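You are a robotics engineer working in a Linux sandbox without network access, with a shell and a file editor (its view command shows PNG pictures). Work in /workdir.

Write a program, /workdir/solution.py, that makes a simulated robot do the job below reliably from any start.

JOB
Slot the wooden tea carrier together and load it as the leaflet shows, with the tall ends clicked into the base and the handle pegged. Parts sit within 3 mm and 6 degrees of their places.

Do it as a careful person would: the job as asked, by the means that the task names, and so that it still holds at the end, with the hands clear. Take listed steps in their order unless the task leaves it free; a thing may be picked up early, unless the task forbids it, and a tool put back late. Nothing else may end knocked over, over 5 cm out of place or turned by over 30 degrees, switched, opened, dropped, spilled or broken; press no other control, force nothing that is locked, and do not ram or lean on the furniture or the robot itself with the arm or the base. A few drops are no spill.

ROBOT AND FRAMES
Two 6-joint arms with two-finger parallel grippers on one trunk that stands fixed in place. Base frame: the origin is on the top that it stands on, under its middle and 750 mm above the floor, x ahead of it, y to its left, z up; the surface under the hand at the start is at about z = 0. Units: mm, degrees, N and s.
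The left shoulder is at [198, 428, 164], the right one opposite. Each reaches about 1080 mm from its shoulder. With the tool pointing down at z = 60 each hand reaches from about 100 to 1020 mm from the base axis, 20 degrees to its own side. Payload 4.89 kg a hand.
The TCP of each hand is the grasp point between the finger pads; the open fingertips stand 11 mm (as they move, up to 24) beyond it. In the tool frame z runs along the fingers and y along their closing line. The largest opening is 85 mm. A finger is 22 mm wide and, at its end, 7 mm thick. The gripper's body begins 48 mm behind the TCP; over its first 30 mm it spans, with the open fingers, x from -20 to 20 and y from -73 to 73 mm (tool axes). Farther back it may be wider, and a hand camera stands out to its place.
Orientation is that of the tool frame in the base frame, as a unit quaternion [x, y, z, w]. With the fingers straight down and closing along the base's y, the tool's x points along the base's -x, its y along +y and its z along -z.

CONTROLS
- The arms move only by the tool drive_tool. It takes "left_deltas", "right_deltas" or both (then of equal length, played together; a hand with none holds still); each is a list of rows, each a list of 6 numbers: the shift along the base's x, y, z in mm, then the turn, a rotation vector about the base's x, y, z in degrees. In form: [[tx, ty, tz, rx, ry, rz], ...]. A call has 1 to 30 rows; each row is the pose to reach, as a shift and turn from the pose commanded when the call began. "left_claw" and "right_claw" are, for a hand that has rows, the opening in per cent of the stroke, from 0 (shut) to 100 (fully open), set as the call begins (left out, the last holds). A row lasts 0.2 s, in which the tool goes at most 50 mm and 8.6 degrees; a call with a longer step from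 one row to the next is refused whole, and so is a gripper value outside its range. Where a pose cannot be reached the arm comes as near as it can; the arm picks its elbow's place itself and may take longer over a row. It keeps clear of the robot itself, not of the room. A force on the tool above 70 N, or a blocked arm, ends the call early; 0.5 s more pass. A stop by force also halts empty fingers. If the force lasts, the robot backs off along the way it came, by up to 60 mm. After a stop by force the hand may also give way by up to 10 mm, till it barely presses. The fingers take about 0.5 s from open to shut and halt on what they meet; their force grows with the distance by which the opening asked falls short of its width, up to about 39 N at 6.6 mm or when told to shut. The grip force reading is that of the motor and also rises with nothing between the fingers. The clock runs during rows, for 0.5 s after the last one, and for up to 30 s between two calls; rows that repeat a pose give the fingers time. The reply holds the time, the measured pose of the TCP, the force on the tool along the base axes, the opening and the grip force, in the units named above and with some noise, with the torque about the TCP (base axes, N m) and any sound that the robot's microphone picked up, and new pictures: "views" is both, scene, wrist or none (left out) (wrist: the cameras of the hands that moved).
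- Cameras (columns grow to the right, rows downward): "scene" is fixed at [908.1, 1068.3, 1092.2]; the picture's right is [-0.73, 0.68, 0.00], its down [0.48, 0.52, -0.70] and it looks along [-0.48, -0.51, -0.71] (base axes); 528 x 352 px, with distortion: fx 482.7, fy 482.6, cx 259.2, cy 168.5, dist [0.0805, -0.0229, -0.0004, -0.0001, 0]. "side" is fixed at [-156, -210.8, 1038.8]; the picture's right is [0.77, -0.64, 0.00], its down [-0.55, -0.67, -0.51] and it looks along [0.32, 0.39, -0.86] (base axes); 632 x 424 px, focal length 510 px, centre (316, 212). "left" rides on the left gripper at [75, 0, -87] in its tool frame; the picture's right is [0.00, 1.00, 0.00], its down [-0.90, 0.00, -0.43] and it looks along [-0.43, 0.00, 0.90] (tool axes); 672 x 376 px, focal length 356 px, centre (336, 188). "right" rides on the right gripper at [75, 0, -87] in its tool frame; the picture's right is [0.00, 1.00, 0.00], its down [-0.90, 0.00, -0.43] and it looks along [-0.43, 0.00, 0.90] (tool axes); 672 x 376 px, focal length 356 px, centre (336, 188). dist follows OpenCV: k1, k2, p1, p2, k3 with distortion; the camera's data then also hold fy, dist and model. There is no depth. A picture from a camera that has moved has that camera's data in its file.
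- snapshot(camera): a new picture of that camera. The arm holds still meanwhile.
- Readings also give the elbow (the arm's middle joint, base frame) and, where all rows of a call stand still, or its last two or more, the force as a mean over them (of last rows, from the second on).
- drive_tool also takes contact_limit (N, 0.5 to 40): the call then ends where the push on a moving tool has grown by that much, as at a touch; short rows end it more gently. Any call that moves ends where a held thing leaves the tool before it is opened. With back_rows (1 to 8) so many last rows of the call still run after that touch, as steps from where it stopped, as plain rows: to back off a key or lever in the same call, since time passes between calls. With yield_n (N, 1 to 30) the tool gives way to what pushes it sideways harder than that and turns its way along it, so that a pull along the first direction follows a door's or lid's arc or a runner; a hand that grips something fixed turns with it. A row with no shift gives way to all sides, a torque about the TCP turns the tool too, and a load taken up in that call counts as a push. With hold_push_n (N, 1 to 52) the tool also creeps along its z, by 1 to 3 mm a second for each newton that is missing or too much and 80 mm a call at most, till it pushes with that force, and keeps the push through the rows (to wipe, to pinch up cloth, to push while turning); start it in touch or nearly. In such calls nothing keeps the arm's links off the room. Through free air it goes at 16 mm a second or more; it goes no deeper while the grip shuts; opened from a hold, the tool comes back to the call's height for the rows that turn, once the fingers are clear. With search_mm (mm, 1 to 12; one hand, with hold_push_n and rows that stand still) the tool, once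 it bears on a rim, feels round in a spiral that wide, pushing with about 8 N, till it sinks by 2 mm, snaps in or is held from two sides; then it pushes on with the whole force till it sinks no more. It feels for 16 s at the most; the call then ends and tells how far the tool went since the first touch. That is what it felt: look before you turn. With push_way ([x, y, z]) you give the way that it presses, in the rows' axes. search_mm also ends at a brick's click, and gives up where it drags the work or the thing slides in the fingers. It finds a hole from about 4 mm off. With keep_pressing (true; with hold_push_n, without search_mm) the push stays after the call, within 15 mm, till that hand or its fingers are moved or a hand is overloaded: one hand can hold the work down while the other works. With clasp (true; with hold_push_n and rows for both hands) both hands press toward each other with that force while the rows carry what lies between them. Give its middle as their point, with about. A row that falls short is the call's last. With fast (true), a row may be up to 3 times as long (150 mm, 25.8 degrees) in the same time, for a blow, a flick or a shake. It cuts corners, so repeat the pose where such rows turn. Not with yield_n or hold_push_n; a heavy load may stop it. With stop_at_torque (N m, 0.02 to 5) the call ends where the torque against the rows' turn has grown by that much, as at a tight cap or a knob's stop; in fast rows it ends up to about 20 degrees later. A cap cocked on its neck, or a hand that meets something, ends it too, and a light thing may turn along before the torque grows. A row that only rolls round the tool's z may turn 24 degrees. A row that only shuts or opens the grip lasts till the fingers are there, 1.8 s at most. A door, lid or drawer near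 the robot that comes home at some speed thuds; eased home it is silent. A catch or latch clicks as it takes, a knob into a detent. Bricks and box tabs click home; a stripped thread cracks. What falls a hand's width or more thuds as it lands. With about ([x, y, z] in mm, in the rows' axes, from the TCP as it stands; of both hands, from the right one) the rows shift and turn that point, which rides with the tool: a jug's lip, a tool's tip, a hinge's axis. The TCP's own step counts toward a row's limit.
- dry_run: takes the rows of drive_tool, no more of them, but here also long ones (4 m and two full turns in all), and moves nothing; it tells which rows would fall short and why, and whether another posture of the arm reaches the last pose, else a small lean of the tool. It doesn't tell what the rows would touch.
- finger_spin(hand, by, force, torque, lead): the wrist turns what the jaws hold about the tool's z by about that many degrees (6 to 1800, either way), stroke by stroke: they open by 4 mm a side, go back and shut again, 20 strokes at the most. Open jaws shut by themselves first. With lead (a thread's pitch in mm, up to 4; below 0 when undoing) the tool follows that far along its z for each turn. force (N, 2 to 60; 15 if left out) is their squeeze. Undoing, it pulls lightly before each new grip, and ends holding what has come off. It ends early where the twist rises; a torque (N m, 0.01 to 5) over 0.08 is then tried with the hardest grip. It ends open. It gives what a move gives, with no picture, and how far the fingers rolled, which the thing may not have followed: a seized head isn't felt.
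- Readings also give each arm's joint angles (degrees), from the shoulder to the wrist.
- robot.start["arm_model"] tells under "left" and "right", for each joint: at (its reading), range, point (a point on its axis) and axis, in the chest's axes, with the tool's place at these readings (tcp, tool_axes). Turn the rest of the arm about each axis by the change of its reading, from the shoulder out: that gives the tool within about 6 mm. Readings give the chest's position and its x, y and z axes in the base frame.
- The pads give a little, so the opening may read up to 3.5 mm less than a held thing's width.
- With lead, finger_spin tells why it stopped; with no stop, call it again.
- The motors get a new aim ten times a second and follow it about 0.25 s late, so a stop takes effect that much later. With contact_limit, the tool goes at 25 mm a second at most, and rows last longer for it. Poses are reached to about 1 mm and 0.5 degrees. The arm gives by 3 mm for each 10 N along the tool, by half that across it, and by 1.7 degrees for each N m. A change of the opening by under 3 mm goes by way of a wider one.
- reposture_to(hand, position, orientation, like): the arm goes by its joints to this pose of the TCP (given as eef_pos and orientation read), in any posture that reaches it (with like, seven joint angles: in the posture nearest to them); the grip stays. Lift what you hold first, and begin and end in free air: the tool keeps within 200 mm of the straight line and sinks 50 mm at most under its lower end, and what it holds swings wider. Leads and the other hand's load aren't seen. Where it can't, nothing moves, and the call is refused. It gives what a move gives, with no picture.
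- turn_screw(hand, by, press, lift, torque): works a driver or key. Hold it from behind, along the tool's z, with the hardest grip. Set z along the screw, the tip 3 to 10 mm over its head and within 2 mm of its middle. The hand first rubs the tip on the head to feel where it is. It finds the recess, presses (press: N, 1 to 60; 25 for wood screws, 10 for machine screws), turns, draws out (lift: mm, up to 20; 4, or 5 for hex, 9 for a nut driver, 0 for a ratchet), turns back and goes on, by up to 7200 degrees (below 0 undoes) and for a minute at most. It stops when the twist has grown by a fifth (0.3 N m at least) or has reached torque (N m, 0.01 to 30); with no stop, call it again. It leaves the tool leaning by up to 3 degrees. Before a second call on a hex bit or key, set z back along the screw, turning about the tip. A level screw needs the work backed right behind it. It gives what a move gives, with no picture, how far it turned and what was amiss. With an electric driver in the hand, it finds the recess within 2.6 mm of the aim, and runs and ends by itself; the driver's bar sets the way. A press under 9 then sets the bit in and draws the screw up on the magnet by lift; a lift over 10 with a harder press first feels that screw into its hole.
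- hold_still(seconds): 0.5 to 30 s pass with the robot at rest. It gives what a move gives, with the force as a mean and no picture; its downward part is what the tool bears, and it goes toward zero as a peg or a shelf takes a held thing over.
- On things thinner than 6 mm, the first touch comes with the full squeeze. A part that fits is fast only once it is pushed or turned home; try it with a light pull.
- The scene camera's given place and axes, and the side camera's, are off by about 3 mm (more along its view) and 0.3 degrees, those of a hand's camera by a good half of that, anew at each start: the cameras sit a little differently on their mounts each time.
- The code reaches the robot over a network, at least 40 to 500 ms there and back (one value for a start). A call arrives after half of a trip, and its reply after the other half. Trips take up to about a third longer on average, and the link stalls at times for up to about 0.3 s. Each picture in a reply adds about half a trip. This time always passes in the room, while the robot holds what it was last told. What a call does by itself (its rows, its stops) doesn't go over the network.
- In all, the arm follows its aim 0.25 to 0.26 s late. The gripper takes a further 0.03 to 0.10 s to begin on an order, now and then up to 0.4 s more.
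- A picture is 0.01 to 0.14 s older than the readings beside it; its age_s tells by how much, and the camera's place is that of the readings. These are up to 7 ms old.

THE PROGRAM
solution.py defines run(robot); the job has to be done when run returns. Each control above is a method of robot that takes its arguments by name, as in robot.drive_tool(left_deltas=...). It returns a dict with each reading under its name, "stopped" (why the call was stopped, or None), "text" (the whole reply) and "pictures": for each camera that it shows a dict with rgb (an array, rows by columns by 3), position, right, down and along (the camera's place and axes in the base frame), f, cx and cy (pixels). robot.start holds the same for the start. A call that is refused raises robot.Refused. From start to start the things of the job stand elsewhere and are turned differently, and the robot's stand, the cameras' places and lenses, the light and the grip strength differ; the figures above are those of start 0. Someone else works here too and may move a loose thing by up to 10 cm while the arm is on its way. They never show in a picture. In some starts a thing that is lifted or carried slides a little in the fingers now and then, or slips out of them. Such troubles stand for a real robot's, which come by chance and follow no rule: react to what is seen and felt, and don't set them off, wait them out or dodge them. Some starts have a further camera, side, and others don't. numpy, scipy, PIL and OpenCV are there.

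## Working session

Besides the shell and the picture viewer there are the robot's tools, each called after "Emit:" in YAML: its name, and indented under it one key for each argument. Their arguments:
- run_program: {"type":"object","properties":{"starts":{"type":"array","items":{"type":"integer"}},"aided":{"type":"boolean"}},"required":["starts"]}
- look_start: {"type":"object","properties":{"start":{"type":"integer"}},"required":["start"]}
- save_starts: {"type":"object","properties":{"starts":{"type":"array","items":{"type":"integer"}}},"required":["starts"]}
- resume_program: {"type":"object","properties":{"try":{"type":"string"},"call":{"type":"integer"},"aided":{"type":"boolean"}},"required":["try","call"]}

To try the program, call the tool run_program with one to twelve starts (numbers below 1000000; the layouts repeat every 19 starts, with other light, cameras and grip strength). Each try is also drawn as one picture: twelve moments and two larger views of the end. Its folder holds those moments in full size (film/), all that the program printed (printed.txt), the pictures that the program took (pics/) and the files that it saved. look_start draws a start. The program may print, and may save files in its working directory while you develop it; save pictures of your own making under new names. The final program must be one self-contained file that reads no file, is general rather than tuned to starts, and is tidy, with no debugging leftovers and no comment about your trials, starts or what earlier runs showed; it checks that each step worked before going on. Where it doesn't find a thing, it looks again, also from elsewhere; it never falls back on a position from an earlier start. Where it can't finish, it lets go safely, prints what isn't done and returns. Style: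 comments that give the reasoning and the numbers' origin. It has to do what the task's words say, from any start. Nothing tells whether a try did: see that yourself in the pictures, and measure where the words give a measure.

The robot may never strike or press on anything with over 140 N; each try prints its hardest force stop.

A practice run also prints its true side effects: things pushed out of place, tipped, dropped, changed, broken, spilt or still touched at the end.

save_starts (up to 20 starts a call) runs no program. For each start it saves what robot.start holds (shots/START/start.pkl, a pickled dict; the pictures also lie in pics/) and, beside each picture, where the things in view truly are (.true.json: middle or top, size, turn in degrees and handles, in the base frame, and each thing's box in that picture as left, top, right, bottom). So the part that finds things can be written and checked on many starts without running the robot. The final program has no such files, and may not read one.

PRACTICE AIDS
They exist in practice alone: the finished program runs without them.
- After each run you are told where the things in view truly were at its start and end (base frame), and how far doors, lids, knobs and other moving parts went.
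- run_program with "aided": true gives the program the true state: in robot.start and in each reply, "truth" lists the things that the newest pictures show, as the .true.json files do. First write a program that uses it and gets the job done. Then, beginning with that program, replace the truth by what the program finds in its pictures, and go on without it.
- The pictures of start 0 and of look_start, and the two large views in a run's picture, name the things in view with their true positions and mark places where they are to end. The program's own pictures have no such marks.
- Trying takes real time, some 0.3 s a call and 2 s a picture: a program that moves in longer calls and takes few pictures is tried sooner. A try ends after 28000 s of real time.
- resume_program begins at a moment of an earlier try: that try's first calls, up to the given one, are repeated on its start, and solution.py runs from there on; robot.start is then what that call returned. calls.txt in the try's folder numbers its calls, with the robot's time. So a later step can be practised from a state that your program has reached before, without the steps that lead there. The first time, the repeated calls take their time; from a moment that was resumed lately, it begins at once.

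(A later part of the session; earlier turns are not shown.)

```bash
cd /workdir && wc -l src/*.py && cat build.sh && cat src/a_geometry.py src/b_arms.py
```

```text
   406 src/a_geometry.py
   199 src/b_arms.py
   328 src/c_motion.py
   280 src/d_vision.py
   222 src/e_find.py
   236 src/f_eyes.py
   256 src/g_plan.py
   558 src/h_job.py
  2485 total
#!/bin/bash
# usage: build.sh [dev files...]
cd /workdir && cat src/*.py "$@" > solution.py && python3 -m py_compile solution.py && wc -l solution.py
"""Slots the wooden tea carrier together and loads it, in the leaflet's order.

The hand cameras find the parts and fit their edge models. Each grasp and path is chosen with
a model of both arms and of what stands on the table. Joints are made by feel, because their
play (0.4 mm a side) is finer than the arms' steps, and each is checked before the next one.
Units: mm, degrees, N. A pose is a 4 x 4 matrix in the base frame unless it is named otherwise.
"""
import collections
import functools
import heapq
import itertools

import cv2
import numpy as np
from scipy import ndimage
from scipy.spatial import cKDTree
from scipy.spatial.transform import Rotation

X, Y, Z = np.eye(3)


class Trouble(Exception):
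    """A step did not work out; the text says what was seen or felt."""


class Missing(Trouble):
    """Things that belong together are not where they were believed to be."""

    def __init__(self, group, text=None):
        super().__init__(text or f"the {group[0].name} is not where it was")
        self.group = group


class NoWay(Trouble):
    """No free way was found, or the robot would not follow it; nothing was touched."""


# ---------------------------------------------------------------------------------------------
# Poses
# ---------------------------------------------------------------------------------------------

def pose(x=0.0, y=0.0, z=0.0, yaw=0.0, pitch=0.0, roll=0.0):
    T = np.eye(4)
    T[:3, :3] = Rotation.from_euler("ZYX", [yaw, pitch, roll], degrees=True).as_matrix()
    T[:3, 3] = x, y, z
    return T


def inv(T):
    out = np.eye(4)
    out[:3, :3] = T[:3, :3].T
    out[:3, 3] = -T[:3, :3].T @ T[:3, 3]
    return out


def apply(T, points):
    return np.asarray(points, float) @ T[:3, :3].T + T[:3, 3]


def twist(step):
    """The pose for a shift and a rotation vector, six numbers."""
    T = np.eye(4)
    T[:3, :3] = Rotation.from_rotvec(step[3:], degrees=True).as_matrix()
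    T[:3, 3] = step[:3]
    return T


def untwist(T):
    return np.r_[T[:3, 3], Rotation.from_matrix(T[:3, :3]).as_rotvec(degrees=True)]


def moved(T, shift):
    out = T.copy()
    out[:3, 3] += shift
    return out


def delta(start, end):
    """The shift and turn in base axes from one pose to another: a row of drive_tool."""
    turn = Rotation.from_matrix(end[:3, :3] @ start[:3, :3].T)
    return np.r_[end[:3, 3] - start[:3, 3], turn.as_rotvec(degrees=True)]


def between(start, end, share):
    step = delta(start, end) * share
    T = twist(step)
    T[:3, :3] = T[:3, :3] @ start[:3, :3]
    T[:3, 3] += start[:3, 3]
    return T


def norm(v):
    return np.linalg.norm(v, axis=-1)


def unit(v):
    return v / np.maximum(norm(v), 1e-9)[..., None]


def yaw_of(T):
    return np.degrees(np.arctan2(T[1, 0], T[0, 0]))


def tilt_of(T):
    return np.degrees(np.arccos(np.clip(T[2, 2], -1, 1)))


def wrap(angle, period=360):
    return (angle + period / 2) % period - period / 2


def beads(start, end, spacing):
    """Evenly spaced points from start to end, both included."""
    start, end = np.array(start, float), np.array(end, float)
    return np.linspace(start, end, max(2, int(np.ceil(norm(end - start) / spacing)) + 1))


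FINGERS_DOWN = pose(pitch=180)  # the tool's z down and its camera on the side of -x


def tool_at(x, y, z, yaw=0.0, lean=0.0):
    """A tool pose. A lean above 0 points the fingers away from the camera's side."""
    return pose(x, y, z, yaw, -lean) @ FINGERS_DOWN


# ---------------------------------------------------------------------------------------------
# Shapes: solids to keep clear of, balls for when they are carried, and edges to look for
# ---------------------------------------------------------------------------------------------

def lift_outline(points, axis, level):
    """Points of a flat outline in space; the outline's axes are the two other than `axis`."""
    return np.insert(np.asarray(points, float), axis, level, axis=1)


def outward_normals(outline):
    sides = np.roll(outline, -1, 0) - outline
    area = np.sum(outline[:, 0] * sides[:, 1] - outline[:, 1] * sides[:, 0])
    return unit(np.c_[sides[:, 1], -sides[:, 0]]) * np.sign(area)


class Solid:
    """A convex outline drawn out along one axis from low to high."""

    def __init__(self, outline, axis, low, high):
        outline = np.array(outline, float)
        sides = outward_normals(outline)
        self.normals = np.vstack([lift_outline(sides, axis, 0), np.eye(3)[axis], -np.eye(3)[axis]])
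        self.offsets = np.r_[np.sum(sides * outline, 1), high, -low]
        self.corners = np.vstack([lift_outline(outline, axis, level) for level in (low, high)])

    def distance(self, points):
        heights = points @ self.normals.T - self.offsets
        side, cap = heights[..., :-2].max(-1), heights[..., -2:].max(-1)
        outside = np.hypot(np.maximum(side, 0), np.maximum(cap, 0))
        return outside + np.minimum(np.maximum(side, cap), 0)

    def hides(self, eye, points, grow):
        """Whether the solid, grown all round, stands between the eye and each point."""
        room = self.offsets + grow - self.normals @ eye
        rate = (points - eye) @ self.normals.T
        rate[np.abs(rate) < 1e-9] = 1e-9
        reach = room / rate
        enter = np.where(rate < 0, reach, 0).max(1)
        leave = np.where(rate > 0, reach, 1).min(1)
        return np.maximum(enter, 0) < np.minimum(leave, 1)


def block(x0, x1, y0, y1, z0, z1):
    return Solid([(x0, y0), (x1, y0), (x1, y1), (x0, y1)], 2, z0, z1)


def drum(radius, z0, z1):
    angles = np.radians(np.arange(0, 360, 22.5))
    return Solid(radius * np.c_[np.cos(angles), np.sin(angles)], 2, z0, z1)


def mirrored(half):
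    """An outline that is symmetric about its second axis, from its right half."""
    return list(half) + [(-a, b) for a, b in reversed(half)]


def outline_edges(outline, axis, low, high, hole=False):
    """Edges of a drawn-out outline as (start, end, one face's normal, the other's)."""
    outline = np.array(outline, float)
    sides = lift_outline(outward_normals(outline), axis, 0) * (-1 if hole else 1)
    lower, upper = (lift_outline(outline, axis, level) for level in (low, high))
    cap, edges = np.eye(3)[axis], []
    for i in range(len(outline)):
        j = (i + 1) % len(outline)
        edges += [(lower[i], lower[j], sides[i], -cap), (upper[i], upper[j], sides[i], cap)]
        if sides[i] @ sides[j] < 0.8:
            edges.append((lower[j], upper[j], sides[i], sides[j]))
    return edges


class Shape:
    """A thing's form in its own frame, whose origin is the middle of its foot.

    edges are straight; rings are (x, radius, z, +1 for an outer or -1 for an inner rim, +1 if
    the flat face looks up); walls are (radius, z, radius, z) of turned surfaces, which show
    only their contour.
    """

    def __init__(self, name, solids, balls=(), edges=(), rings=(), walls=(), pitch=4.0):
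        self.name, self.solids, self.walls = name, solids, walls
        self.balls = np.array(balls, float).reshape(-1, 4)
        corners = np.vstack([solid.corners for solid in solids])
        self.low, self.high = corners.min(0), corners.max(0)
        self.middle, self.radius = (self.low + self.high) / 2, norm(self.high - self.low) / 2
        self.box = np.array(list(itertools.product(*zip(self.low, self.high))))  # odd ones on top
        self.round = len(walls) > 0
        rows = []  # point, tangent, two normals, number of the edge
        for number, (start, end, first, second) in enumerate(edges):
            start, end = np.array(start, float), np.array(end, float)
            length = norm(end - start)
            along = (end - start) / length
            if length >= 5:  # shorter edges drown in the blur of their corners
                spacing = pitch if length > 20 else 1.5
                rows += [np.r_[point, along, first, second, number]
                         for point in beads(start + 2 * along, end - 2 * along, spacing)]
        for number, (x, radius, z, outer, up) in enumerate(rings, len(edges)):
            for a in np.linspace(0, 2 * np.pi, int(np.clip(2.5 * radius, 20, 56)), False):
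                out = np.array([np.cos(a), np.sin(a), 0])
                rows.append(np.r_[radius * out + (x, 0, z), np.cross(Z, out), outer * out, up * Z,
                                  number])
        self.samples = np.array(rows).reshape(-1, 13)

    def distance(self, points):
        return np.min([solid.distance(points) for solid in self.solids], 0)

    def edges_seen_from(self, eye):
        """Points, tangents and edge numbers of the edges that face the eye (own frame)."""
        s = self.samples
        sight = unit(eye - s[:, :3])
        s = s[np.maximum(np.sum(sight * s[:, 6:9], 1), np.sum(sight * s[:, 9:12], 1)) > 0.05]
        parts = [s[:, [0, 1, 2, 3, 4, 5, 12]]]
        away, heading = max(norm(eye[:2]), 1e-6), np.arctan2(eye[1], eye[0])
        for number, (r0, z0, r1, z1) in enumerate(self.walls):
            # The contour lies where the wall's normal is square to the line of sight.
            slope = (r1 - r0) / (z1 - z0)
            cosine = (r0 + slope * (eye[2] - z0)) / away
            for side in (-1, 1) if abs(cosine) < 0.95 else ():
                a = heading + side * np.arccos(cosine)
                ends = [np.array([r * np.cos(a), r * np.sin(a), z]) for r, z in ((r0, z0), (r1, z1))]
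                points = beads(*ends, 2.5)
                tail = np.r_[unit(ends[1] - ends[0]), -3 * number - side - 2]
                parts.append(np.c_[points, np.tile(tail, (len(points), 1))])
        s = np.vstack(parts)
        return s[:, :3], s[:, 3:6], s[:, 6]


def balls_along(path, radius, spacing):
    return [(*point, radius) for start, end in zip(path, path[1:])
            for point in beads(start, end, spacing)]


# The kit's sizes, measured on hand-camera pictures redrawn on a millimetre grid.
BASE_TOP, GROOVE_FLOOR = 18.0, 8.0
END_GROOVE, CROSS_GROOVE, RAIL_NOTCH = 114.0, 38.0, 74.0  # from the carrier's middle
WINDOW = 115.0     # the middle of a tall end's 20 x 16 window above its foot
PEG_HOLE = 130.0   # from the bar's middle
PEG_SHAFT = 24.0   # the length of a peg below its head
RACK_FLOOR, BAR_REST = 5.0, 24.0  # where boards stand in their racks and the bar lies on its own


def notched(level, depth, places):
    """Outline points, toward -x, of 9 mm notches with 2.5 mm chamfers; depth < 0 cuts down."""
    lip = np.sign(depth) * 2.5
    return [(x + dx, level + dz) for x in sorted(places, reverse=True) for dx, dz in (
        (7, 0), (4.5, lip), (4.5, depth), (-4.5, depth), (-4.5, lip), (-7, 0))]


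def board(name, outline, pieces, holes=()):
    """An 8 mm board along x. The solid pieces are convex and leave the notches filled."""
    edges = outline_edges(outline, 1, -4, 4)
    for hole in holes:
        edges += outline_edges(hole, 1, -4, 4, hole=True)
    balls = []
    for piece in pieces:
        piece = np.array(piece, float)
        inner = lift_outline(piece - 4 * np.sign(piece - piece.mean(0)), 1, 0)
        balls += balls_along([*inner, inner[0]], 4.5, 14)
    return Shape(name, [Solid(piece, 1, -4, 4) for piece in pieces], balls, edges)


def plain_board(name, half, height, top=(), bottom=()):
    outline = ([(half, 0), (half, height)] + notched(height, -21, top)
               + [(-half, height), (-half, 0)] + notched(0, 21.5, bottom)[::-1])
    return board(name, outline, [mirrored([(half, 0), (half, height)])])


def tall_end():
    neck = [(25, 100), (22.5, 125), (19.5, 131), (13, 134)]
    outline = mirrored([(90, 0), (90, 52)] + notched(52, -21, [RAIL_NOTCH]) + [(55, 52)] + neck)
    pieces = [mirrored([(90, 0), (90, 52)]), mirrored([(55, 52), (25, 100)]), mirrored(neck)]
    return board("tall end", outline, pieces, [mirrored([(10, WINDOW - 8), (10, WINDOW + 8)])])


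def grooved_base():
    def top_edges(x, half_x, half_y, hole):
        outline = [(x + a * half_x, b * half_y) for a, b in ((-1, -1), (1, -1), (1, 1), (-1, 1))]
        edges = outline_edges(outline, 2, 0, BASE_TOP, hole)
        return [edge for edge in edges if min(edge[0][2], edge[1][2]) > 0]

    edges = top_edges(0, 134, 98, False)
    for x in (-END_GROOVE, -CROSS_GROOVE, CROSS_GROOVE, END_GROOVE):
        edges += top_edges(x, 4.5, 90.6, True)
    rim = [(x, y, 10) for x, y in ((-125, -89), (125, -89), (125, 89), (-125, 89), (-125, -89))]
    return Shape("base", [block(-134, 134, -98, 98, 0, BASE_TOP)], balls_along(rim, 9.5, 12), edges)


def handle_bar():
    outline = mirrored([(146, -9), (149, -6), (149, 6), (146, 9)])
    edges = outline_edges(outline, 2, 0, 14)
    edges = [edge for edge in edges if max(abs(edge[0][0]), abs(edge[1][0])) < 149]
    for end in (-1, 1):  # the tips are chamfered by 3 mm all round
        edges += [((149 * end, -6, z), (149 * end, 6, z), end * X, up * Z)
                  for z, up in ((11, 1), (3, -1))]
        edges += [((149 * end, 6 * side, 3), (149 * end, 6 * side, 11), end * X, side * Y)
                  for side in (-1, 1)]
    return Shape("handle bar", [block(-146, 146, -9, 9, 0, 14)],
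                 balls_along([(-141, 0, 7), (141, 0, 7)], 9, 12), edges,
                 rings=[(x, 4.4, 14, -1, 1) for x in (-PEG_HOLE, PEG_HOLE)])


def rack(name, half_x, half_y, height):
    outline = mirrored([(half_x, -half_y), (half_x, half_y)])
    edges = [edge for edge in outline_edges(outline, 2, 0, height) if edge[3][2] > 0]
    return Shape(name, [block(-half_x, half_x, -half_y, half_y, 0, height)], edges=edges)


def leaflet():
    """420 x 300 mm, leaning back at 60 degrees over a foot 200 deep; origin under its lower edge."""
    corners = [(0, -210, 2), (0, 210, 2), (150, 210, 262), (150, -210, 262)]
    face = np.array([-0.866, 0, 0.5])
    edges = [(corners[i - 1], corners[i], face, face) for i in range(4)]
    return Shape("leaflet", [Solid([(0, 0), (200, 0), (152, 262), (149, 262)], 1, -210, 210)],
                 edges=edges, pitch=8)


def turned(name, steps, rings, walls, edges=()):
    """A round thing; steps are (radius, z0, z1) of the drums that make it up."""
    balls = []
    for radius, z0, z1 in steps:
        small = min(radius, 6.0, (z1 - z0) / 2)
        count = 1 if small == radius else int(np.ceil(radius / 2))
        for a in np.linspace(0, 2 * np.pi, count, False):
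            foot = (radius - small) * np.array([np.cos(a), np.sin(a), 0])
            balls += balls_along([foot + (z0 + small) * Z, foot + (z1 - small) * Z], small, 16)
    return Shape(name, [drum(*step) for step in steps], balls, edges,
                 [(0, *ring) for ring in rings], walls)


def creamer():
    """A belly under a flared rim, which is drawn out toward +x for the spout."""
    edges = []
    for side in (-1, 1):  # the rim shows as a bright line with two edges
        rim = [(28 + side, -2.5), (28 + side, 2.5)] + [
            (21.6 + 1.2 * side) * np.array([np.cos(a), np.sin(a)]) for a in np.radians(np.linspace(44, 316, 15))]
        edges += [edge for edge in outline_edges(rim, 2, 0, 74, hole=side < 0) if edge[3][2] > 0]
    return turned("creamer", [(26.5, 0, 42), (22.5, 42, 74)], [],
                  [(26.5, 9, 26.5, 22), (26, 29, 21, 48)], edges)


BASE, TALL_END, BAR, LEAFLET = grooved_base(), tall_end(), handle_bar(), leaflet()
CROSS = plain_board("cross board", 90, 52, top=(-RAIL_NOTCH, 0, RAIL_NOTCH))
CENTRE = plain_board("centre board", 108, 42, bottom=(-CROSS_GROOVE, CROSS_GROOVE))
RAIL = plain_board("side rail", 128, 42,
                   bottom=(-END_GROOVE, -CROSS_GROOVE, CROSS_GROOVE, END_GROOVE))
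END_RACK, RAIL_RACK = rack("end rack", 99, 77, 18), rack("rail rack", 135, 57, 18)
BAR_RACK = rack("bar rack", 110, 36, BAR_REST)
PEG = turned("peg", [(3.7, 0, PEG_SHAFT), (7.5, PEG_SHAFT, 50)],
             [(6.8, 49, 1, 1), (7.3, PEG_SHAFT + 0.5, 1, -1), (2.2, 0, 1, -1)],
             [(7.5, 25, 7.5, 46), (3.7, 5, 3.7, 20)])
CUP = turned("cup", [(22, 0, 20), (25.5, 20, 40), (27.5, 40, 68)],
             [(27.5, 68, 1, 1), (24.3, 68, -1, 1)], [(22.5, 4, 27.3, 40), (27.5, 44, 27.5, 65)])
POT = turned("sugar pot", [(27, 0, 58)],
             [(27, 58, 1, 1), (23.5, 58, -1, 1), (26.5, 1.5, 1, -1)], [(27, 5, 27, 55)])
CREAMER = creamer()
LID = turned("lid", [(27, 0, 10), (7.5, 10, 27)],
             [(27, 6.5, 1, 1), (7.3, 26, 1, 1)], [(7.5, 15, 7.5, 24)])

# The camera mast between the arms: foot, bracket and pole.
MAST = Shape("mast", [drum(56, 0, 75), block(-120, 80, -34, 34, 70, 112),
                      Solid([(-21, 100), (15, 100), (-210, 1050), (-246, 1050)], 1, -18, 18)])


class Thing:
    """Something on the table, in a hand or in the carrier, and where it is believed to be."""

    def __init__(self, shape, at):
        self.shape, self.pose = shape, at
        self.name = shape.name
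        self.group = [self]  # the things that it stands in or with, itself included

    @property
    def middle(self):
        return apply(self.pose, self.shape.middle)

    def leave(self):
        self.group.remove(self)
        self.group = [self]

    def join(self, host):
        self.group = host.group
        self.group.append(self)


# ---------------------------------------------------------------------------------------------
# The arms: kinematics and room
# ---------------------------------------------------------------------------------------------

OPEN = 85.0  # the full stroke


def fingertip(gap):
    """How far the tips stand beyond the TCP: the pads swing on 57 mm links, from 24 to 11."""
    return 24 - 54.6 * (1 - np.sqrt(1 - ((gap / 2 - 5.2) / 57.15) ** 2))


def linkage(gap):
    """(y, z) in the tool frame of one finger's root, outer pivot and knuckle."""
    tip = fingertip(gap)
    knuckle = np.interp(gap, (0, 30, OPEN), (56, 61, 65)), -np.interp(gap, (0, 30, OPEN), (63, 72, 86))
    return (gap / 2 + 8, tip - 42), (gap / 2 + 26, tip - 50), knuckle


@functools.cache
def hand_balls(gap):
    """The gripper with its camera as balls in the tool frame, from its silhouettes."""
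    tip, (root, pivot, knuckle) = fingertip(gap), linkage(gap)
    balls = [(0, y, z, 20) for y, z in ((-7, -68), (7, -68), (-22, -80), (22, -80))]
    balls += [(25 * np.cos(a), 25 * np.sin(a), -111, 15) for a in np.arange(8) * np.pi / 4]
    balls += [(0, 0, -135, 40), (81, 0, -97, 20), (60, 0, -108, 10), (46, 0, -115, 10),
              (-39, 0, -95, 19), (-39, 0, -108, 19)]
    for side in (-1, 1):
        for x in (-7.5, 0, 7.5):
            y = side * (gap / 2 + 3.6)
            balls += balls_along([(x, y, tip - 3.6), (x, y, tip - 33)], 3.6, 8)
        for x in (-1, 1):
            y = side * (gap / 2 + 9)
            balls += balls_along([(4 * x, y, tip - 11), (4 * x, y, tip - 34)], 4.7, 8)
            path = [(8.5 * x, side * y, z) for y, z in ((18, -66), root, pivot, knuckle)]
            balls += balls_along(path, 8.5, 14)
    return np.array(balls, float)


@functools.cache
def hand_shape(gap):
    """The gripper as solids in the tool frame, for what it hides."""
    tip, (root, pivot, knuckle) = fingertip(gap), linkage(gap)
    solids = [block(-20, 20, -28, 28, -100, -48), drum(38, -200, -97)]
    for side in (-1, 1):
        def piece(points, half):
            points = np.array(points, np.float32) * np.float32([side, 1])
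            return Solid(cv2.convexHull(points)[:, 0], 0, -half, half)

        inner = gap / 2
        solids += [piece([(inner, tip), (inner + 7, tip), (inner, tip - 38), (inner + 7, tip - 38)], 11),
                   piece([(inner + y, tip - z) for y in (7, 14) for z in (5, 45)], 8),
                   piece([np.add(point, (y, z)) for point in ((18, -66), root, pivot, knuckle)
                          for y in (-7, 7) for z in (-7, 7)], 18)]
    return Shape("hand", solids)


class Arm:
    """One arm: its joints, its gripper and what that holds."""

    def __init__(self, name, model, chest):
        self.name, self.side = name, 1 if name == "right" else -1
        points = np.array(model["point"]) + chest
        self.hub = np.round(points[0])  # on the first axis, level with the shoulder
        across = unit(points[1] - points[0])
        self.offsets = (points[[1, 3, 5]] - points[0]) @ across  # upper arm, forearm, wrist
        self.upper = np.sqrt(norm(points[3] - points[1]) ** 2 - np.diff(self.offsets)[0] ** 2)
        self.fore = norm(points[4] - points[3])
        tcp, fingers = np.array(model["tcp"]) + chest, np.array(model["tool_axes"][2])
        self.tool_length = (tcp - points[5]) @ fingers
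        self.wrist = norm(tcp - self.tool_length * fingers - points[5])
        # Limits with 4 degrees to spare, and away from the stretched elbow and the straight
        # wrist, where small tool moves need large joint moves.
        self.limits = np.delete(np.array(model["range"]), 2, 0) + (4, -4)
        self.limits[2, 0], self.limits[4] = 18, (25, 155)
        self.q, self.tool, self.gap = np.zeros(6), np.eye(4), OPEN
        self.held, self.grip = None, None  # a thing, and its pose in the tool frame
        self.lens = np.eye(4)              # the reported camera in the tool frame
        self.eye = np.eye(4)               # the true camera in the frame of the reported one
        self.level = 0.0                   # what to add to the heights that this arm reports

    def frames(self, q):
        """The joints' places, the shoulder's side and the tool's poses for rows of angles."""
        a = np.radians(np.atleast_2d(q)).T[:, :, None]
        ahead = np.cos(a[0]) * X + self.side * np.sin(a[0]) * Y
        across = self.side * np.cross(Z, ahead)

        def toward(angle):
            return np.sin(angle) * ahead + np.cos(angle) * Z

        elbow = self.hub + self.upper * toward(a[1])
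        wrist1 = elbow + self.fore * toward(a[1] + a[2])
        link = toward(a[1] + a[2] - a[3] + np.pi / 2)
        wrist2 = wrist1 + self.offsets[2] * across
        wrist3 = wrist2 + self.wrist * link
        z = np.sin(a[4]) * toward(a[1] + a[2] - a[3] + np.pi) + np.cos(a[4]) * across
        x = -np.cos(a[5]) * link - self.side * np.sin(a[5]) * np.cross(z, link)
        tools = np.tile(np.eye(4), (len(x), 1, 1))
        tools[:, :3] = np.stack([x, np.cross(z, x), z, wrist3 + self.tool_length * z], 2)
        return (elbow, wrist1, wrist2, wrist3, link, ahead, across), tools

    def tools(self, q):
        return self.frames(q)[1]

    def solve(self, tools):
        """Joint angles in the elbow-up posture for tool poses; NaN where there are none."""
        tools = np.asarray(tools).reshape(-1, 4, 4)
        x, z = tools[:, :3, 0], tools[:, :3, 2]
        w = tools[:, :3, 3] - self.tool_length * z - self.hub
        with np.errstate(invalid="ignore", divide="ignore"):
            share = self.offsets[2] / norm(w[:, :2])
            share[share > 0.85] = np.nan  # the first joint would have to race here
            heading = np.arctan2(w[:, 1], w[:, 0]) - self.side * np.arcsin(share)
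            ahead = np.c_[np.cos(heading), np.sin(heading), 0 * heading]
            bend = np.arccos(np.sum(z * self.side * np.cross(Z, ahead), 1))
            pitch = np.arctan2(-np.sum(z * ahead, 1), -z[:, 2])
            link = np.cos(pitch)[:, None] * ahead - np.sin(pitch)[:, None] * Z
            w = w - self.wrist * link
            out, up = np.sum(w * ahead, 1), w[:, 2]
            elbow = np.arccos((out ** 2 + up ** 2 - self.upper ** 2 - self.fore ** 2)
                              / (2 * self.upper * self.fore))
            shoulder = np.arctan2(out, up) - np.arctan2(self.fore * np.sin(elbow),
                                                        self.upper + self.fore * np.cos(elbow))
            roll = np.arctan2(-self.side * np.sum(x * np.cross(z, link), 1), -np.sum(x * link, 1))
            q = np.degrees(np.c_[self.side * heading, shoulder, elbow, shoulder + elbow - pitch,
                                 bend, roll])
            q[:, 0] = wrap(q[:, 0])
            q[~np.all((q > self.limits[:, 0]) & (q < self.limits[:, 1]), 1)] = np.nan
        return q

    def link_balls(self, q):
        """Balls of the column, upper arm, forearm and wrist for rows of angles, and the tools.

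        The radii are those of the housings and tubes as the scene camera shows them; toward the
        elbow they are 20 mm more, since the robot's own guard keeps that much further off there.
        """
        (elbow, wrist1, wrist2, wrist3, link, ahead, across), tools = self.frames(q)
        hub, z = self.hub + 0 * elbow, tools[:, :3, 2]
        outer, inner = self.offsets[0] * across, self.offsets[1] * across

        def row(start, end, radius, count):
            centres = np.linspace(start, end, count, axis=1)
            return np.concatenate([centres, np.full((len(centres), count, 1), radius)], 2)

        cap = [row(hub + outer + 46 * across + 38 * (np.cos(a) * ahead + np.sin(a) * Z),
                   hub, 22, 1) for a in np.arange(8) * np.pi / 4]
        groups = ([row(hub * (1, 1, 0), hub * (1, 1, 0), 77, 1),
                   row(hub * (1, 1, 0.3), hub + 10 * Z, 64, 5)],
                  [row(hub + 0.5 * outer, hub + outer, 62, 3), *cap,
                   row(hub + outer, elbow + outer, np.linspace(50, 74, 13)[:, None], 13),
                   row(elbow + 1.1 * outer, elbow + inner, 74, 5)],
                  [row(elbow + inner, wrist1 + inner, 42, 13),
                   row(elbow + inner, 0.8 * elbow + 0.2 * wrist1 + inner, 56, 3)],
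                  [row(wrist1 - 20 * across, wrist2, 44, 6), row(wrist2 - 22 * link, wrist3, 44, 5),
                   row(wrist3 - 22 * z, wrist3 + 80 * z, 43, 5)])
        return [np.concatenate(group, 1) for group in groups], tools

    def carried_balls(self, tools, gap, load=None):
        """Balls of the gripper and of its load, (shape, pose in the tool frame), at tool poses."""
        def place(balls):
            centres = balls[:, :3] @ tools[:, :3, :3].transpose(0, 2, 1) + tools[:, None, :3, 3]
            return np.concatenate([centres, np.tile(balls[:, 3:], (len(tools), 1, 1))], 2)

        held = np.zeros((0, 4))
        if load:
            held = np.c_[apply(load[1], load[0].balls[:, :3]), load[0].balls[:, 3]]
        return place(hand_balls(round(gap))), place(held)

    @property
    def load(self):
        return (self.held.shape, self.grip) if self.held else None

    def all_balls(self, q):
        links, tools = self.link_balls(q)
        return np.concatenate([*links, *self.carried_balls(tools, self.gap, self.load)], 1)[0]


def gaps_between(first, second):
    """The least gap, for each configuration, between two sets of balls."""
    if not first.shape[-2] or not second.shape[-2]:
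        return np.full(len(first), np.inf)
    a, b = first[..., :3], second[..., :3]
    squares = (np.sum(a * a, -1)[..., None] + np.sum(b * b, -1)[..., None, :]
               - 2 * a @ np.swapaxes(b, -1, -2))
    gaps = np.sqrt(np.maximum(squares, 0)) - first[..., 3:] - second[..., None, :, 3]
    return gaps.min((-1, -2))


def gaps_to(things, balls, enough=60.0):
    """The least gap, for each configuration, from balls to things; exact up to `enough`."""
    gaps = np.full(balls.shape[:2], enough)
    for thing in things:
        near = norm(balls[..., :3] - thing.middle) - balls[..., 3] < thing.shape.radius + enough
        if near.any():
            found = thing.shape.distance(apply(inv(thing.pose), balls[near][:, :3]))
            gaps[near] = np.minimum(gaps[near], found - balls[near][:, 3])
    return gaps.min(1, initial=enough)
```

```bash
cd /workdir && cat src/c_motion.py
```

```text
# ---------------------------------------------------------------------------------------------
# Moving
# ---------------------------------------------------------------------------------------------

ROW_SHIFT, ROW_TURN = 45.0, 8.0  # a little under what a row may do
TRAVEL_MARGIN = 20.0   # to things, for fast moves: these cut corners by some 10 mm
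ROBOT_MARGIN = 26.0    # the robot's own guard stops the arm at about 20 mm by this model
OVER_ALL = 165.0       # above the tallest thing that somebody may move (a tall end, 142)
TUCKED = -20, 55, 35, 90, 0  # the joints after the first: the hand 640 high, 220 from the column
TABLE_X = -90.0, 680.0  # a load stays over this part of the table, in case it slips

# Where the arms do not go: the chairs behind the table and the wall beyond it.
KEEP_OUT = [Thing(Shape("chairs", [block(-900, -260, -1200, 1200, -300, 200)]), np.eye(4)),
            Thing(Shape("wall", [block(860, 1200, -1500, 1500, -300, 1500)]), np.eye(4)),
            Thing(MAST, np.eye(4))]
GROUND = Thing(Shape("table", [block(-130, 700, -900, 900, -30, 0)]), np.eye(4))


def sweep(poses, shift=12.0, turn=4.0):
    """Poses close enough together to check the straight runs between the given ones."""
    out = [poses[0]]
    for start, end in zip(poses, poses[1:]):
        step = delta(start, end)
        count = int(np.ceil(max(norm(step[:3]) / shift, norm(step[3:]) / turn, 1)))
        out += [between(start, end, (i + 1) / count) for i in range(count)]
    return np.array(out)


def camera_pose(picture):
    T = np.eye(4)
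    T[:3] = np.array([picture[key] for key in ("right", "down", "along", "position")]).T
    T[:3, :3] = Rotation.from_matrix(T[:3, :3]).as_matrix()
    return T


def eased(length):
    """Shares of a run that is `length` full rows long; it starts and ends with short rows."""
    count = int(np.ceil(length + min(1.6, 3 * length) + 1e-6))
    steps = np.minimum(0.25 + 0.4 * np.minimum(np.arange(count), np.arange(count)[::-1]), 1)
    while steps.sum() < length:
        steps = np.insert(steps, len(steps) // 2, 1.0)
    return np.cumsum(steps) / steps.sum()


class Run:
    """Straight runs of the tool close to things, with the opening and the load that it has.

    `gripped` may touch the fingers, and `bearing` may touch the load.
    """

    def __init__(self, poses, gap, load=None, gripped=(), bearing=(), margin=2.0):
        self.poses, self.gap, self.load = poses, gap, load
        self.gripped, self.bearing, self.margin = gripped, bearing, margin


class Rig:
    """The two arms among the things on the table."""

    def __init__(self, robot):
        self.robot, start = robot, robot.start
        chest = np.array(start["chest position"])
        self.arms = [Arm(name, start["arm_model"][name], chest) for name in ("left", "right")]
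        self.things = []
        self.guesses = []  # solids to keep clear of where things are not yet found
        self.robot_margin = ROBOT_MARGIN
        self.clicks = 0  # the catches that were heard to take, less those heard to let go
        self.random = np.random.default_rng(0)
        self.read(start)
        for arm in self.arms:
            arm.aim = arm.tool
            arm.lens = inv(arm.tool) @ camera_pose(start["pictures"][arm.name])

    def other(self, arm):
        return self.arms[arm is self.arms[0]]

    def listen(self, reply):
        for line in reply.get("text", "").splitlines():
            if line.startswith("heard"):
                self.clicks += line.count("snap") - line.count("pop")
        return reply

    def read(self, reply):
        for arm in self.arms:
            arm.tool = np.eye(4)
            arm.tool[:3, :3] = Rotation.from_quat(reply[arm.name + "_orientation"]).as_matrix()
            arm.tool[:3, 3] = reply[arm.name + "_eef_pos"] + arm.level * Z
            arm.q = np.delete(reply[arm.name + "_joint angles"], 2)
            arm.gap = min(reply[arm.name + "_finger_gap"], OPEN)
            arm.force = np.array(reply[arm.name + "_force"])
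            arm.torque = np.array(reply[arm.name + "_wrist_torque"])
            if arm.held:
                arm.held.pose = arm.tool @ arm.grip
        return reply

    # --- room ---

    def slack(self, arm, q, run=None, partner=None):
        """For rows of angles, the clearance beyond what is needed; below 0 they are not free.

        Without a run, the hand is as it is now and needs room to travel. `partner` gives
        the other arm's balls where it is not to be taken as it stands.
        """
        run = run or Run(None, arm.gap, arm.load, margin=TRAVEL_MARGIN)
        other = self.other(arm)
        (column, upper, fore, wrist), tools = arm.link_balls(q)
        hand, load = arm.carried_balls(tools, run.gap, run.load)
        links, end = np.concatenate([upper, fore, wrist], 1), np.concatenate([hand, load], 1)
        moving = np.concatenate([links, end], 1)
        things = [thing for thing in self.things + self.guesses if thing not in (arm.held, other.held)]
        partner = other.all_balls(other.q) if partner is None else partner
        gaps = [gaps_to(things, links) - 8,
                gaps_to([t for t in things if t not in run.gripped], hand) - run.margin,
                gaps_to([t for t in things if t not in (*run.gripped, *run.bearing)], load)
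                - run.margin,
                gaps_to(KEEP_OUT, moving) - 15,
                gaps_between(end, np.concatenate([column, upper], 1)) - self.robot_margin,
                gaps_between(np.concatenate([fore, wrist], 1), column) - self.robot_margin,
                gaps_between(end, fore) - 10,
                gaps_between(moving, partner) - self.robot_margin,
                (links[..., 2] - links[..., 3]).min(1) - 20,
                (hand[..., 2] - hand[..., 3]).min(1) - min(run.margin, 10) + 1]
        if run.load:
            middle = (tools @ run.load[1])[:, 0] @ np.r_[run.load[0].middle, 1]
            gaps += [middle - TABLE_X[0], TABLE_X[1] - middle]
            if not run.bearing:
                gaps.append((load[..., 2] - load[..., 3]).min(1) - run.margin)
        return np.min(gaps, 0)

    def room_for(self, arm, runs, partner=None, down_to=0.0):
        """The least slack along the runs, or the first found below `down_to`; -inf where the arm
        cannot follow them."""
        angles = [arm.solve(sweep(run.poses)) for run in runs]
        if any(np.isnan(q).any() or np.abs(np.diff(q, axis=0)).max(initial=0) > 40 for q in angles):
            return -np.inf
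        least = np.inf
        for run, q in zip(runs, angles):
            for part in (q[-1:], q[:-1]):  # the end is the likeliest to be tight
                if len(part) and least >= down_to:
                    least = min(least, self.slack(arm, part, run, partner).min())
        return least

    def post(self, arm):
        """The balls of an arm that stay where they are however it moves."""
        return arm.link_balls(arm.q)[0][0][0]

    # --- planning ---

    def free(self, arm, path, allowance):
        """Whether a path of straight legs in joint space is free."""
        for start, end in zip(path, path[1:]):
            q = beads(start, end, 3.0)
            for part in (q[1::5], np.delete(q, np.s_[1::5], 0)):
                if not len(part):
                    continue
                # An end that is itself tight may be left or neared, but not made tighter.
                allowed = np.min([np.where(norm(part - at) < 25, spare, 0) for at, spare in allowance], 0)
                if (self.slack(arm, part) < allowed).any():
                    return False
        return True

    def route(self, arm, goal, wander):
        """Joint angles from here to the goal: straight, else up and over, else with the swing of
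        the first joint apart, else by wandering."""
        start = arm.q
        allowance = [(q, min(self.slack(arm, q)[0] - 2, 0)) for q in (start, goal)]
        if self.free(arm, [start, goal], allowance):
            return [start, goal]
        ends = arm.tools(np.array([start, goal]))
        detours = [arm.solve([moved(T, max(height - T[2, 3], 0) * Z) for T in ends])
                   for height in (300, 380, 460, 540)]
        detours += [[np.r_[start[0], goal[1:]]], [np.r_[goal[0], start[1:]]]]
        for detour in detours:
            path = [start, *detour, goal]
            if not np.isnan(detour).any() and self.free(arm, path, allowance):
                return path
        trees = [[start]], [[goal]]  # each entry is a path from the tree's root
        for turn in range(wander):
            heading, out = np.radians(self.random.uniform(-180, 180)), self.random.uniform(250, 700)
            spot = arm.hub + out * np.array([np.cos(heading), np.sin(heading), 0])
            q = arm.solve(tool_at(*spot[:2], self.random.uniform(250, 600),
                                  self.random.uniform(-180, 180)))[0]
            if np.isnan(q[0]) or self.slack(arm, q)[0] < 0:
                continue
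            reached = []
            for tree in trees:
                near = sorted(tree, key=lambda path: norm(path[-1] - q))[:3]
                path = next((p for p in near if self.free(arm, [p[-1], q], allowance)), None)
                if path:
                    tree.append(path + [q])
                    reached.append(path)
            if len(reached) == 2:
                return reached[0] + [q] + reached[1][::-1]
        return None

    def rests(self, arm):
        """Joint angles in which the idle arm can wait, the nearest first."""
        swings = sorted(range(-160, 161, 16), key=lambda swing: abs(swing - arm.q[0]))
        return [np.r_[swing, TUCKED] for swing in swings]

    def rests_for(self, arm, runs):
        """Yields the other arm's rests that leave this one room for the runs."""
        other = self.other(arm)
        links, tools = arm.link_balls(np.vstack([arm.solve(sweep(run.poses, 30, 10)) for run in runs]))
        balls = [np.concatenate([*links, *arm.carried_balls(tools, max(run.gap for run in runs))], 1)]
        balls += [arm.carried_balls(sweep(run.poses, 30, 10), run.gap, run.load)[1] for run in runs]
        for q in self.rests(other):
            partner = other.all_balls(q)
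            if (all(gaps_between(some, partner).min() > self.robot_margin + 2 for some in balls)
                    and self.slack(other, q, partner=self.post(arm))[0] >= 0):
                yield q

    def way_to(self, arm, goal, rests, wander):
        """(arm, path) for the other arm to one of its rests, and for this one to the goal."""
        other = self.other(arm)
        here = other.q
        for rest in rests:
            if rest is here or self.slack(other, rest)[0] >= 0:
                aside = [here] if rest is here else self.route(other, rest, wander // 4)
                if aside:
                    other.q = rest
                    path = self.route(arm, goal, wander)
                    other.q = here
                    if path:
                        return [(other, aside), (arm, path)]
                wander //= 2
        return None

    def travel(self, arm, target, runs=(), alone=False):
        """Takes the hand through free air to a pose. Unless it is to move alone, the other arm
        is tucked away where it leaves room for the way there and for the runs that follow."""
        goal, here = arm.solve(target)[0], arm.q
        runs = [*runs, Run([target], arm.gap, arm.load)]
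        if self.room_for(arm, runs, None if alone else self.post(self.other(arm))) < 0:
            raise NoWay(f"no room for the {arm.name} hand at {target[:3, 3].round()}")
        rests = [self.other(arm).q] if alone else list(self.rests_for(arm, runs))
        # An arm that stands in the other's way steps aside first: low if it has a load to keep.
        low = (-10, 95, 85, 90, here[5]) if arm.held else TUCKED
        steps = [] if alone else [np.r_[here[0] + swing, low] for swing in (0, -30, 30, -60, 60)]
        for step, wander in [(here, 0), *((q, 0) for q in steps), (here, 120)]:
            if step is here or abs(step[0]) < 160 and self.slack(arm, step)[0] >= 0:
                aside = [here] if step is here else self.route(arm, step, 0)
                arm.q = step
                paths = aside and self.way_to(arm, goal, rests, wander)
                arm.q = here
                if paths:
                    for mover, path in [(arm, aside), *paths]:
                        self.follow(mover, path)
                    return
        raise NoWay(f"no free way for the {arm.name} hand to {target[:3, 3].round()}")

    # --- driving ---

    def drive(self, arm, poses, opening=None, **options):
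        """One call of drive_tool through the poses. Returns its reply."""
        options[arm.name + "_deltas"] = [delta(arm.aim, T).tolist() for T in poses]
        if opening is not None:
            options[arm.name + "_claw"] = float(np.clip(100 * opening / OPEN, 0, 100))
        try:
            reply = self.read(self.listen(self.robot.drive_tool(**options)))
        except self.robot.Refused as refusal:
            raise NoWay(f"the robot refused a move: {refusal}") from refusal
        # Rows count from the pose last commanded. After a stop that is where the tool stands.
        arm.aim = poses[-1]
        if reply["stopped"] or "hold_push_n" in options or "out of reach" in reply["text"]:
            arm.aim = arm.tool
        for hand in self.arms:
            if hand.held and hand.gap < 2.5:  # the thinnest hold is 5.9 mm
                thing, hand.held = hand.held, None
                raise Missing([thing], f"the {thing.name} slipped out of the {hand.name} hand")
        return reply

    def drive_all(self, arm, poses):
        """Drives through free air; anything that stops the hand there is a trouble."""
        turn = sum(norm(delta(a, b)[3:]) for a, b in zip([arm.aim, *poses], poses))
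        most = 30 if turn < 170 else 21  # a rotation vector stands for half a turn at most
        for part in np.array_split(np.array(poses), int(np.ceil(len(poses) / most))):
            reply = self.drive(arm, part)
            if reply["stopped"]:
                raise Trouble(f"the {arm.name} hand was stopped on its way: {reply['stopped']}")
            if "out of reach" in reply["text"] and norm(delta(part[-1], arm.tool)) > 3:
                raise NoWay(f"the {arm.name} hand fell short of {part[-1][:3, 3].round()}")

    def follow(self, arm, path):
        poses = []
        for start, end in zip(path, path[1:]):
            if np.abs(end - start).max() < 0.6:
                continue
            tools = arm.tools(np.linspace(start, end, 40))
            steps = np.array([delta(a, b) for a, b in zip(tools, tools[1:])])
            rows = np.r_[0, np.cumsum(np.max([norm(steps[:, :3]) / ROW_SHIFT, norm(steps[:, 3:]) / ROW_TURN,
                                              np.full(39, np.abs(end - start).max() / 39 / 14)], 0))]
            shares = np.interp(eased(rows[-1]) * rows[-1], rows, np.linspace(0, 1, 40))
            poses += list(arm.tools(start + shares[:, None] * (end - start)))
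        if poses:
            self.drive_all(arm, poses)

    def line(self, arm, *targets, speed=ROW_SHIFT):
        """Straight moves through free air, with rows of `speed` mm at most."""
        poses = []
        for start, end in zip([arm.aim, *targets], targets):
            step = delta(start, end)
            length = max(norm(step[:3]) / speed, norm(step[3:]) / ROW_TURN, 0.01)
            poses += [between(start, end, share) for share in eased(length)]
        self.drive_all(arm, poses)

    def feel(self, arm, target, limit, step=4.0):
        """A slow straight move that ends at a touch of `limit` N. Returns whether it did."""
        move = delta(arm.aim, target)
        count = int(np.clip(np.ceil(max(norm(move[:3]) / step, norm(move[3:]) / 1.5)), 1, 30))
        rows = [between(arm.aim, target, (i + 1) / count) for i in range(count)]
        return bool(self.drive(arm, rows, contact_limit=limit)["stopped"])

    def settle(self, arm, target, point=(0, 0, 0), within=0.5):
        """Corrects the aim until a point that rides on the tool reads right. The joints stick
        and slip by about 0.7 mm, so three corrections do all that can be done."""
        for _ in range(3):
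            off = apply(target, point) - apply(arm.tool, point)
            turn = delta(arm.tool, target)[3:]
            if norm(off) < within and norm(turn) < 0.3:
                break
            aim = target @ inv(arm.tool) @ arm.aim
            self.drive(arm, [*sweep([arm.aim, aim], 8, 3)[1:], aim])

    def open(self, arm, gap):
        if abs(arm.gap - gap) > 1.5:
            self.drive(arm, [arm.aim], gap)
```

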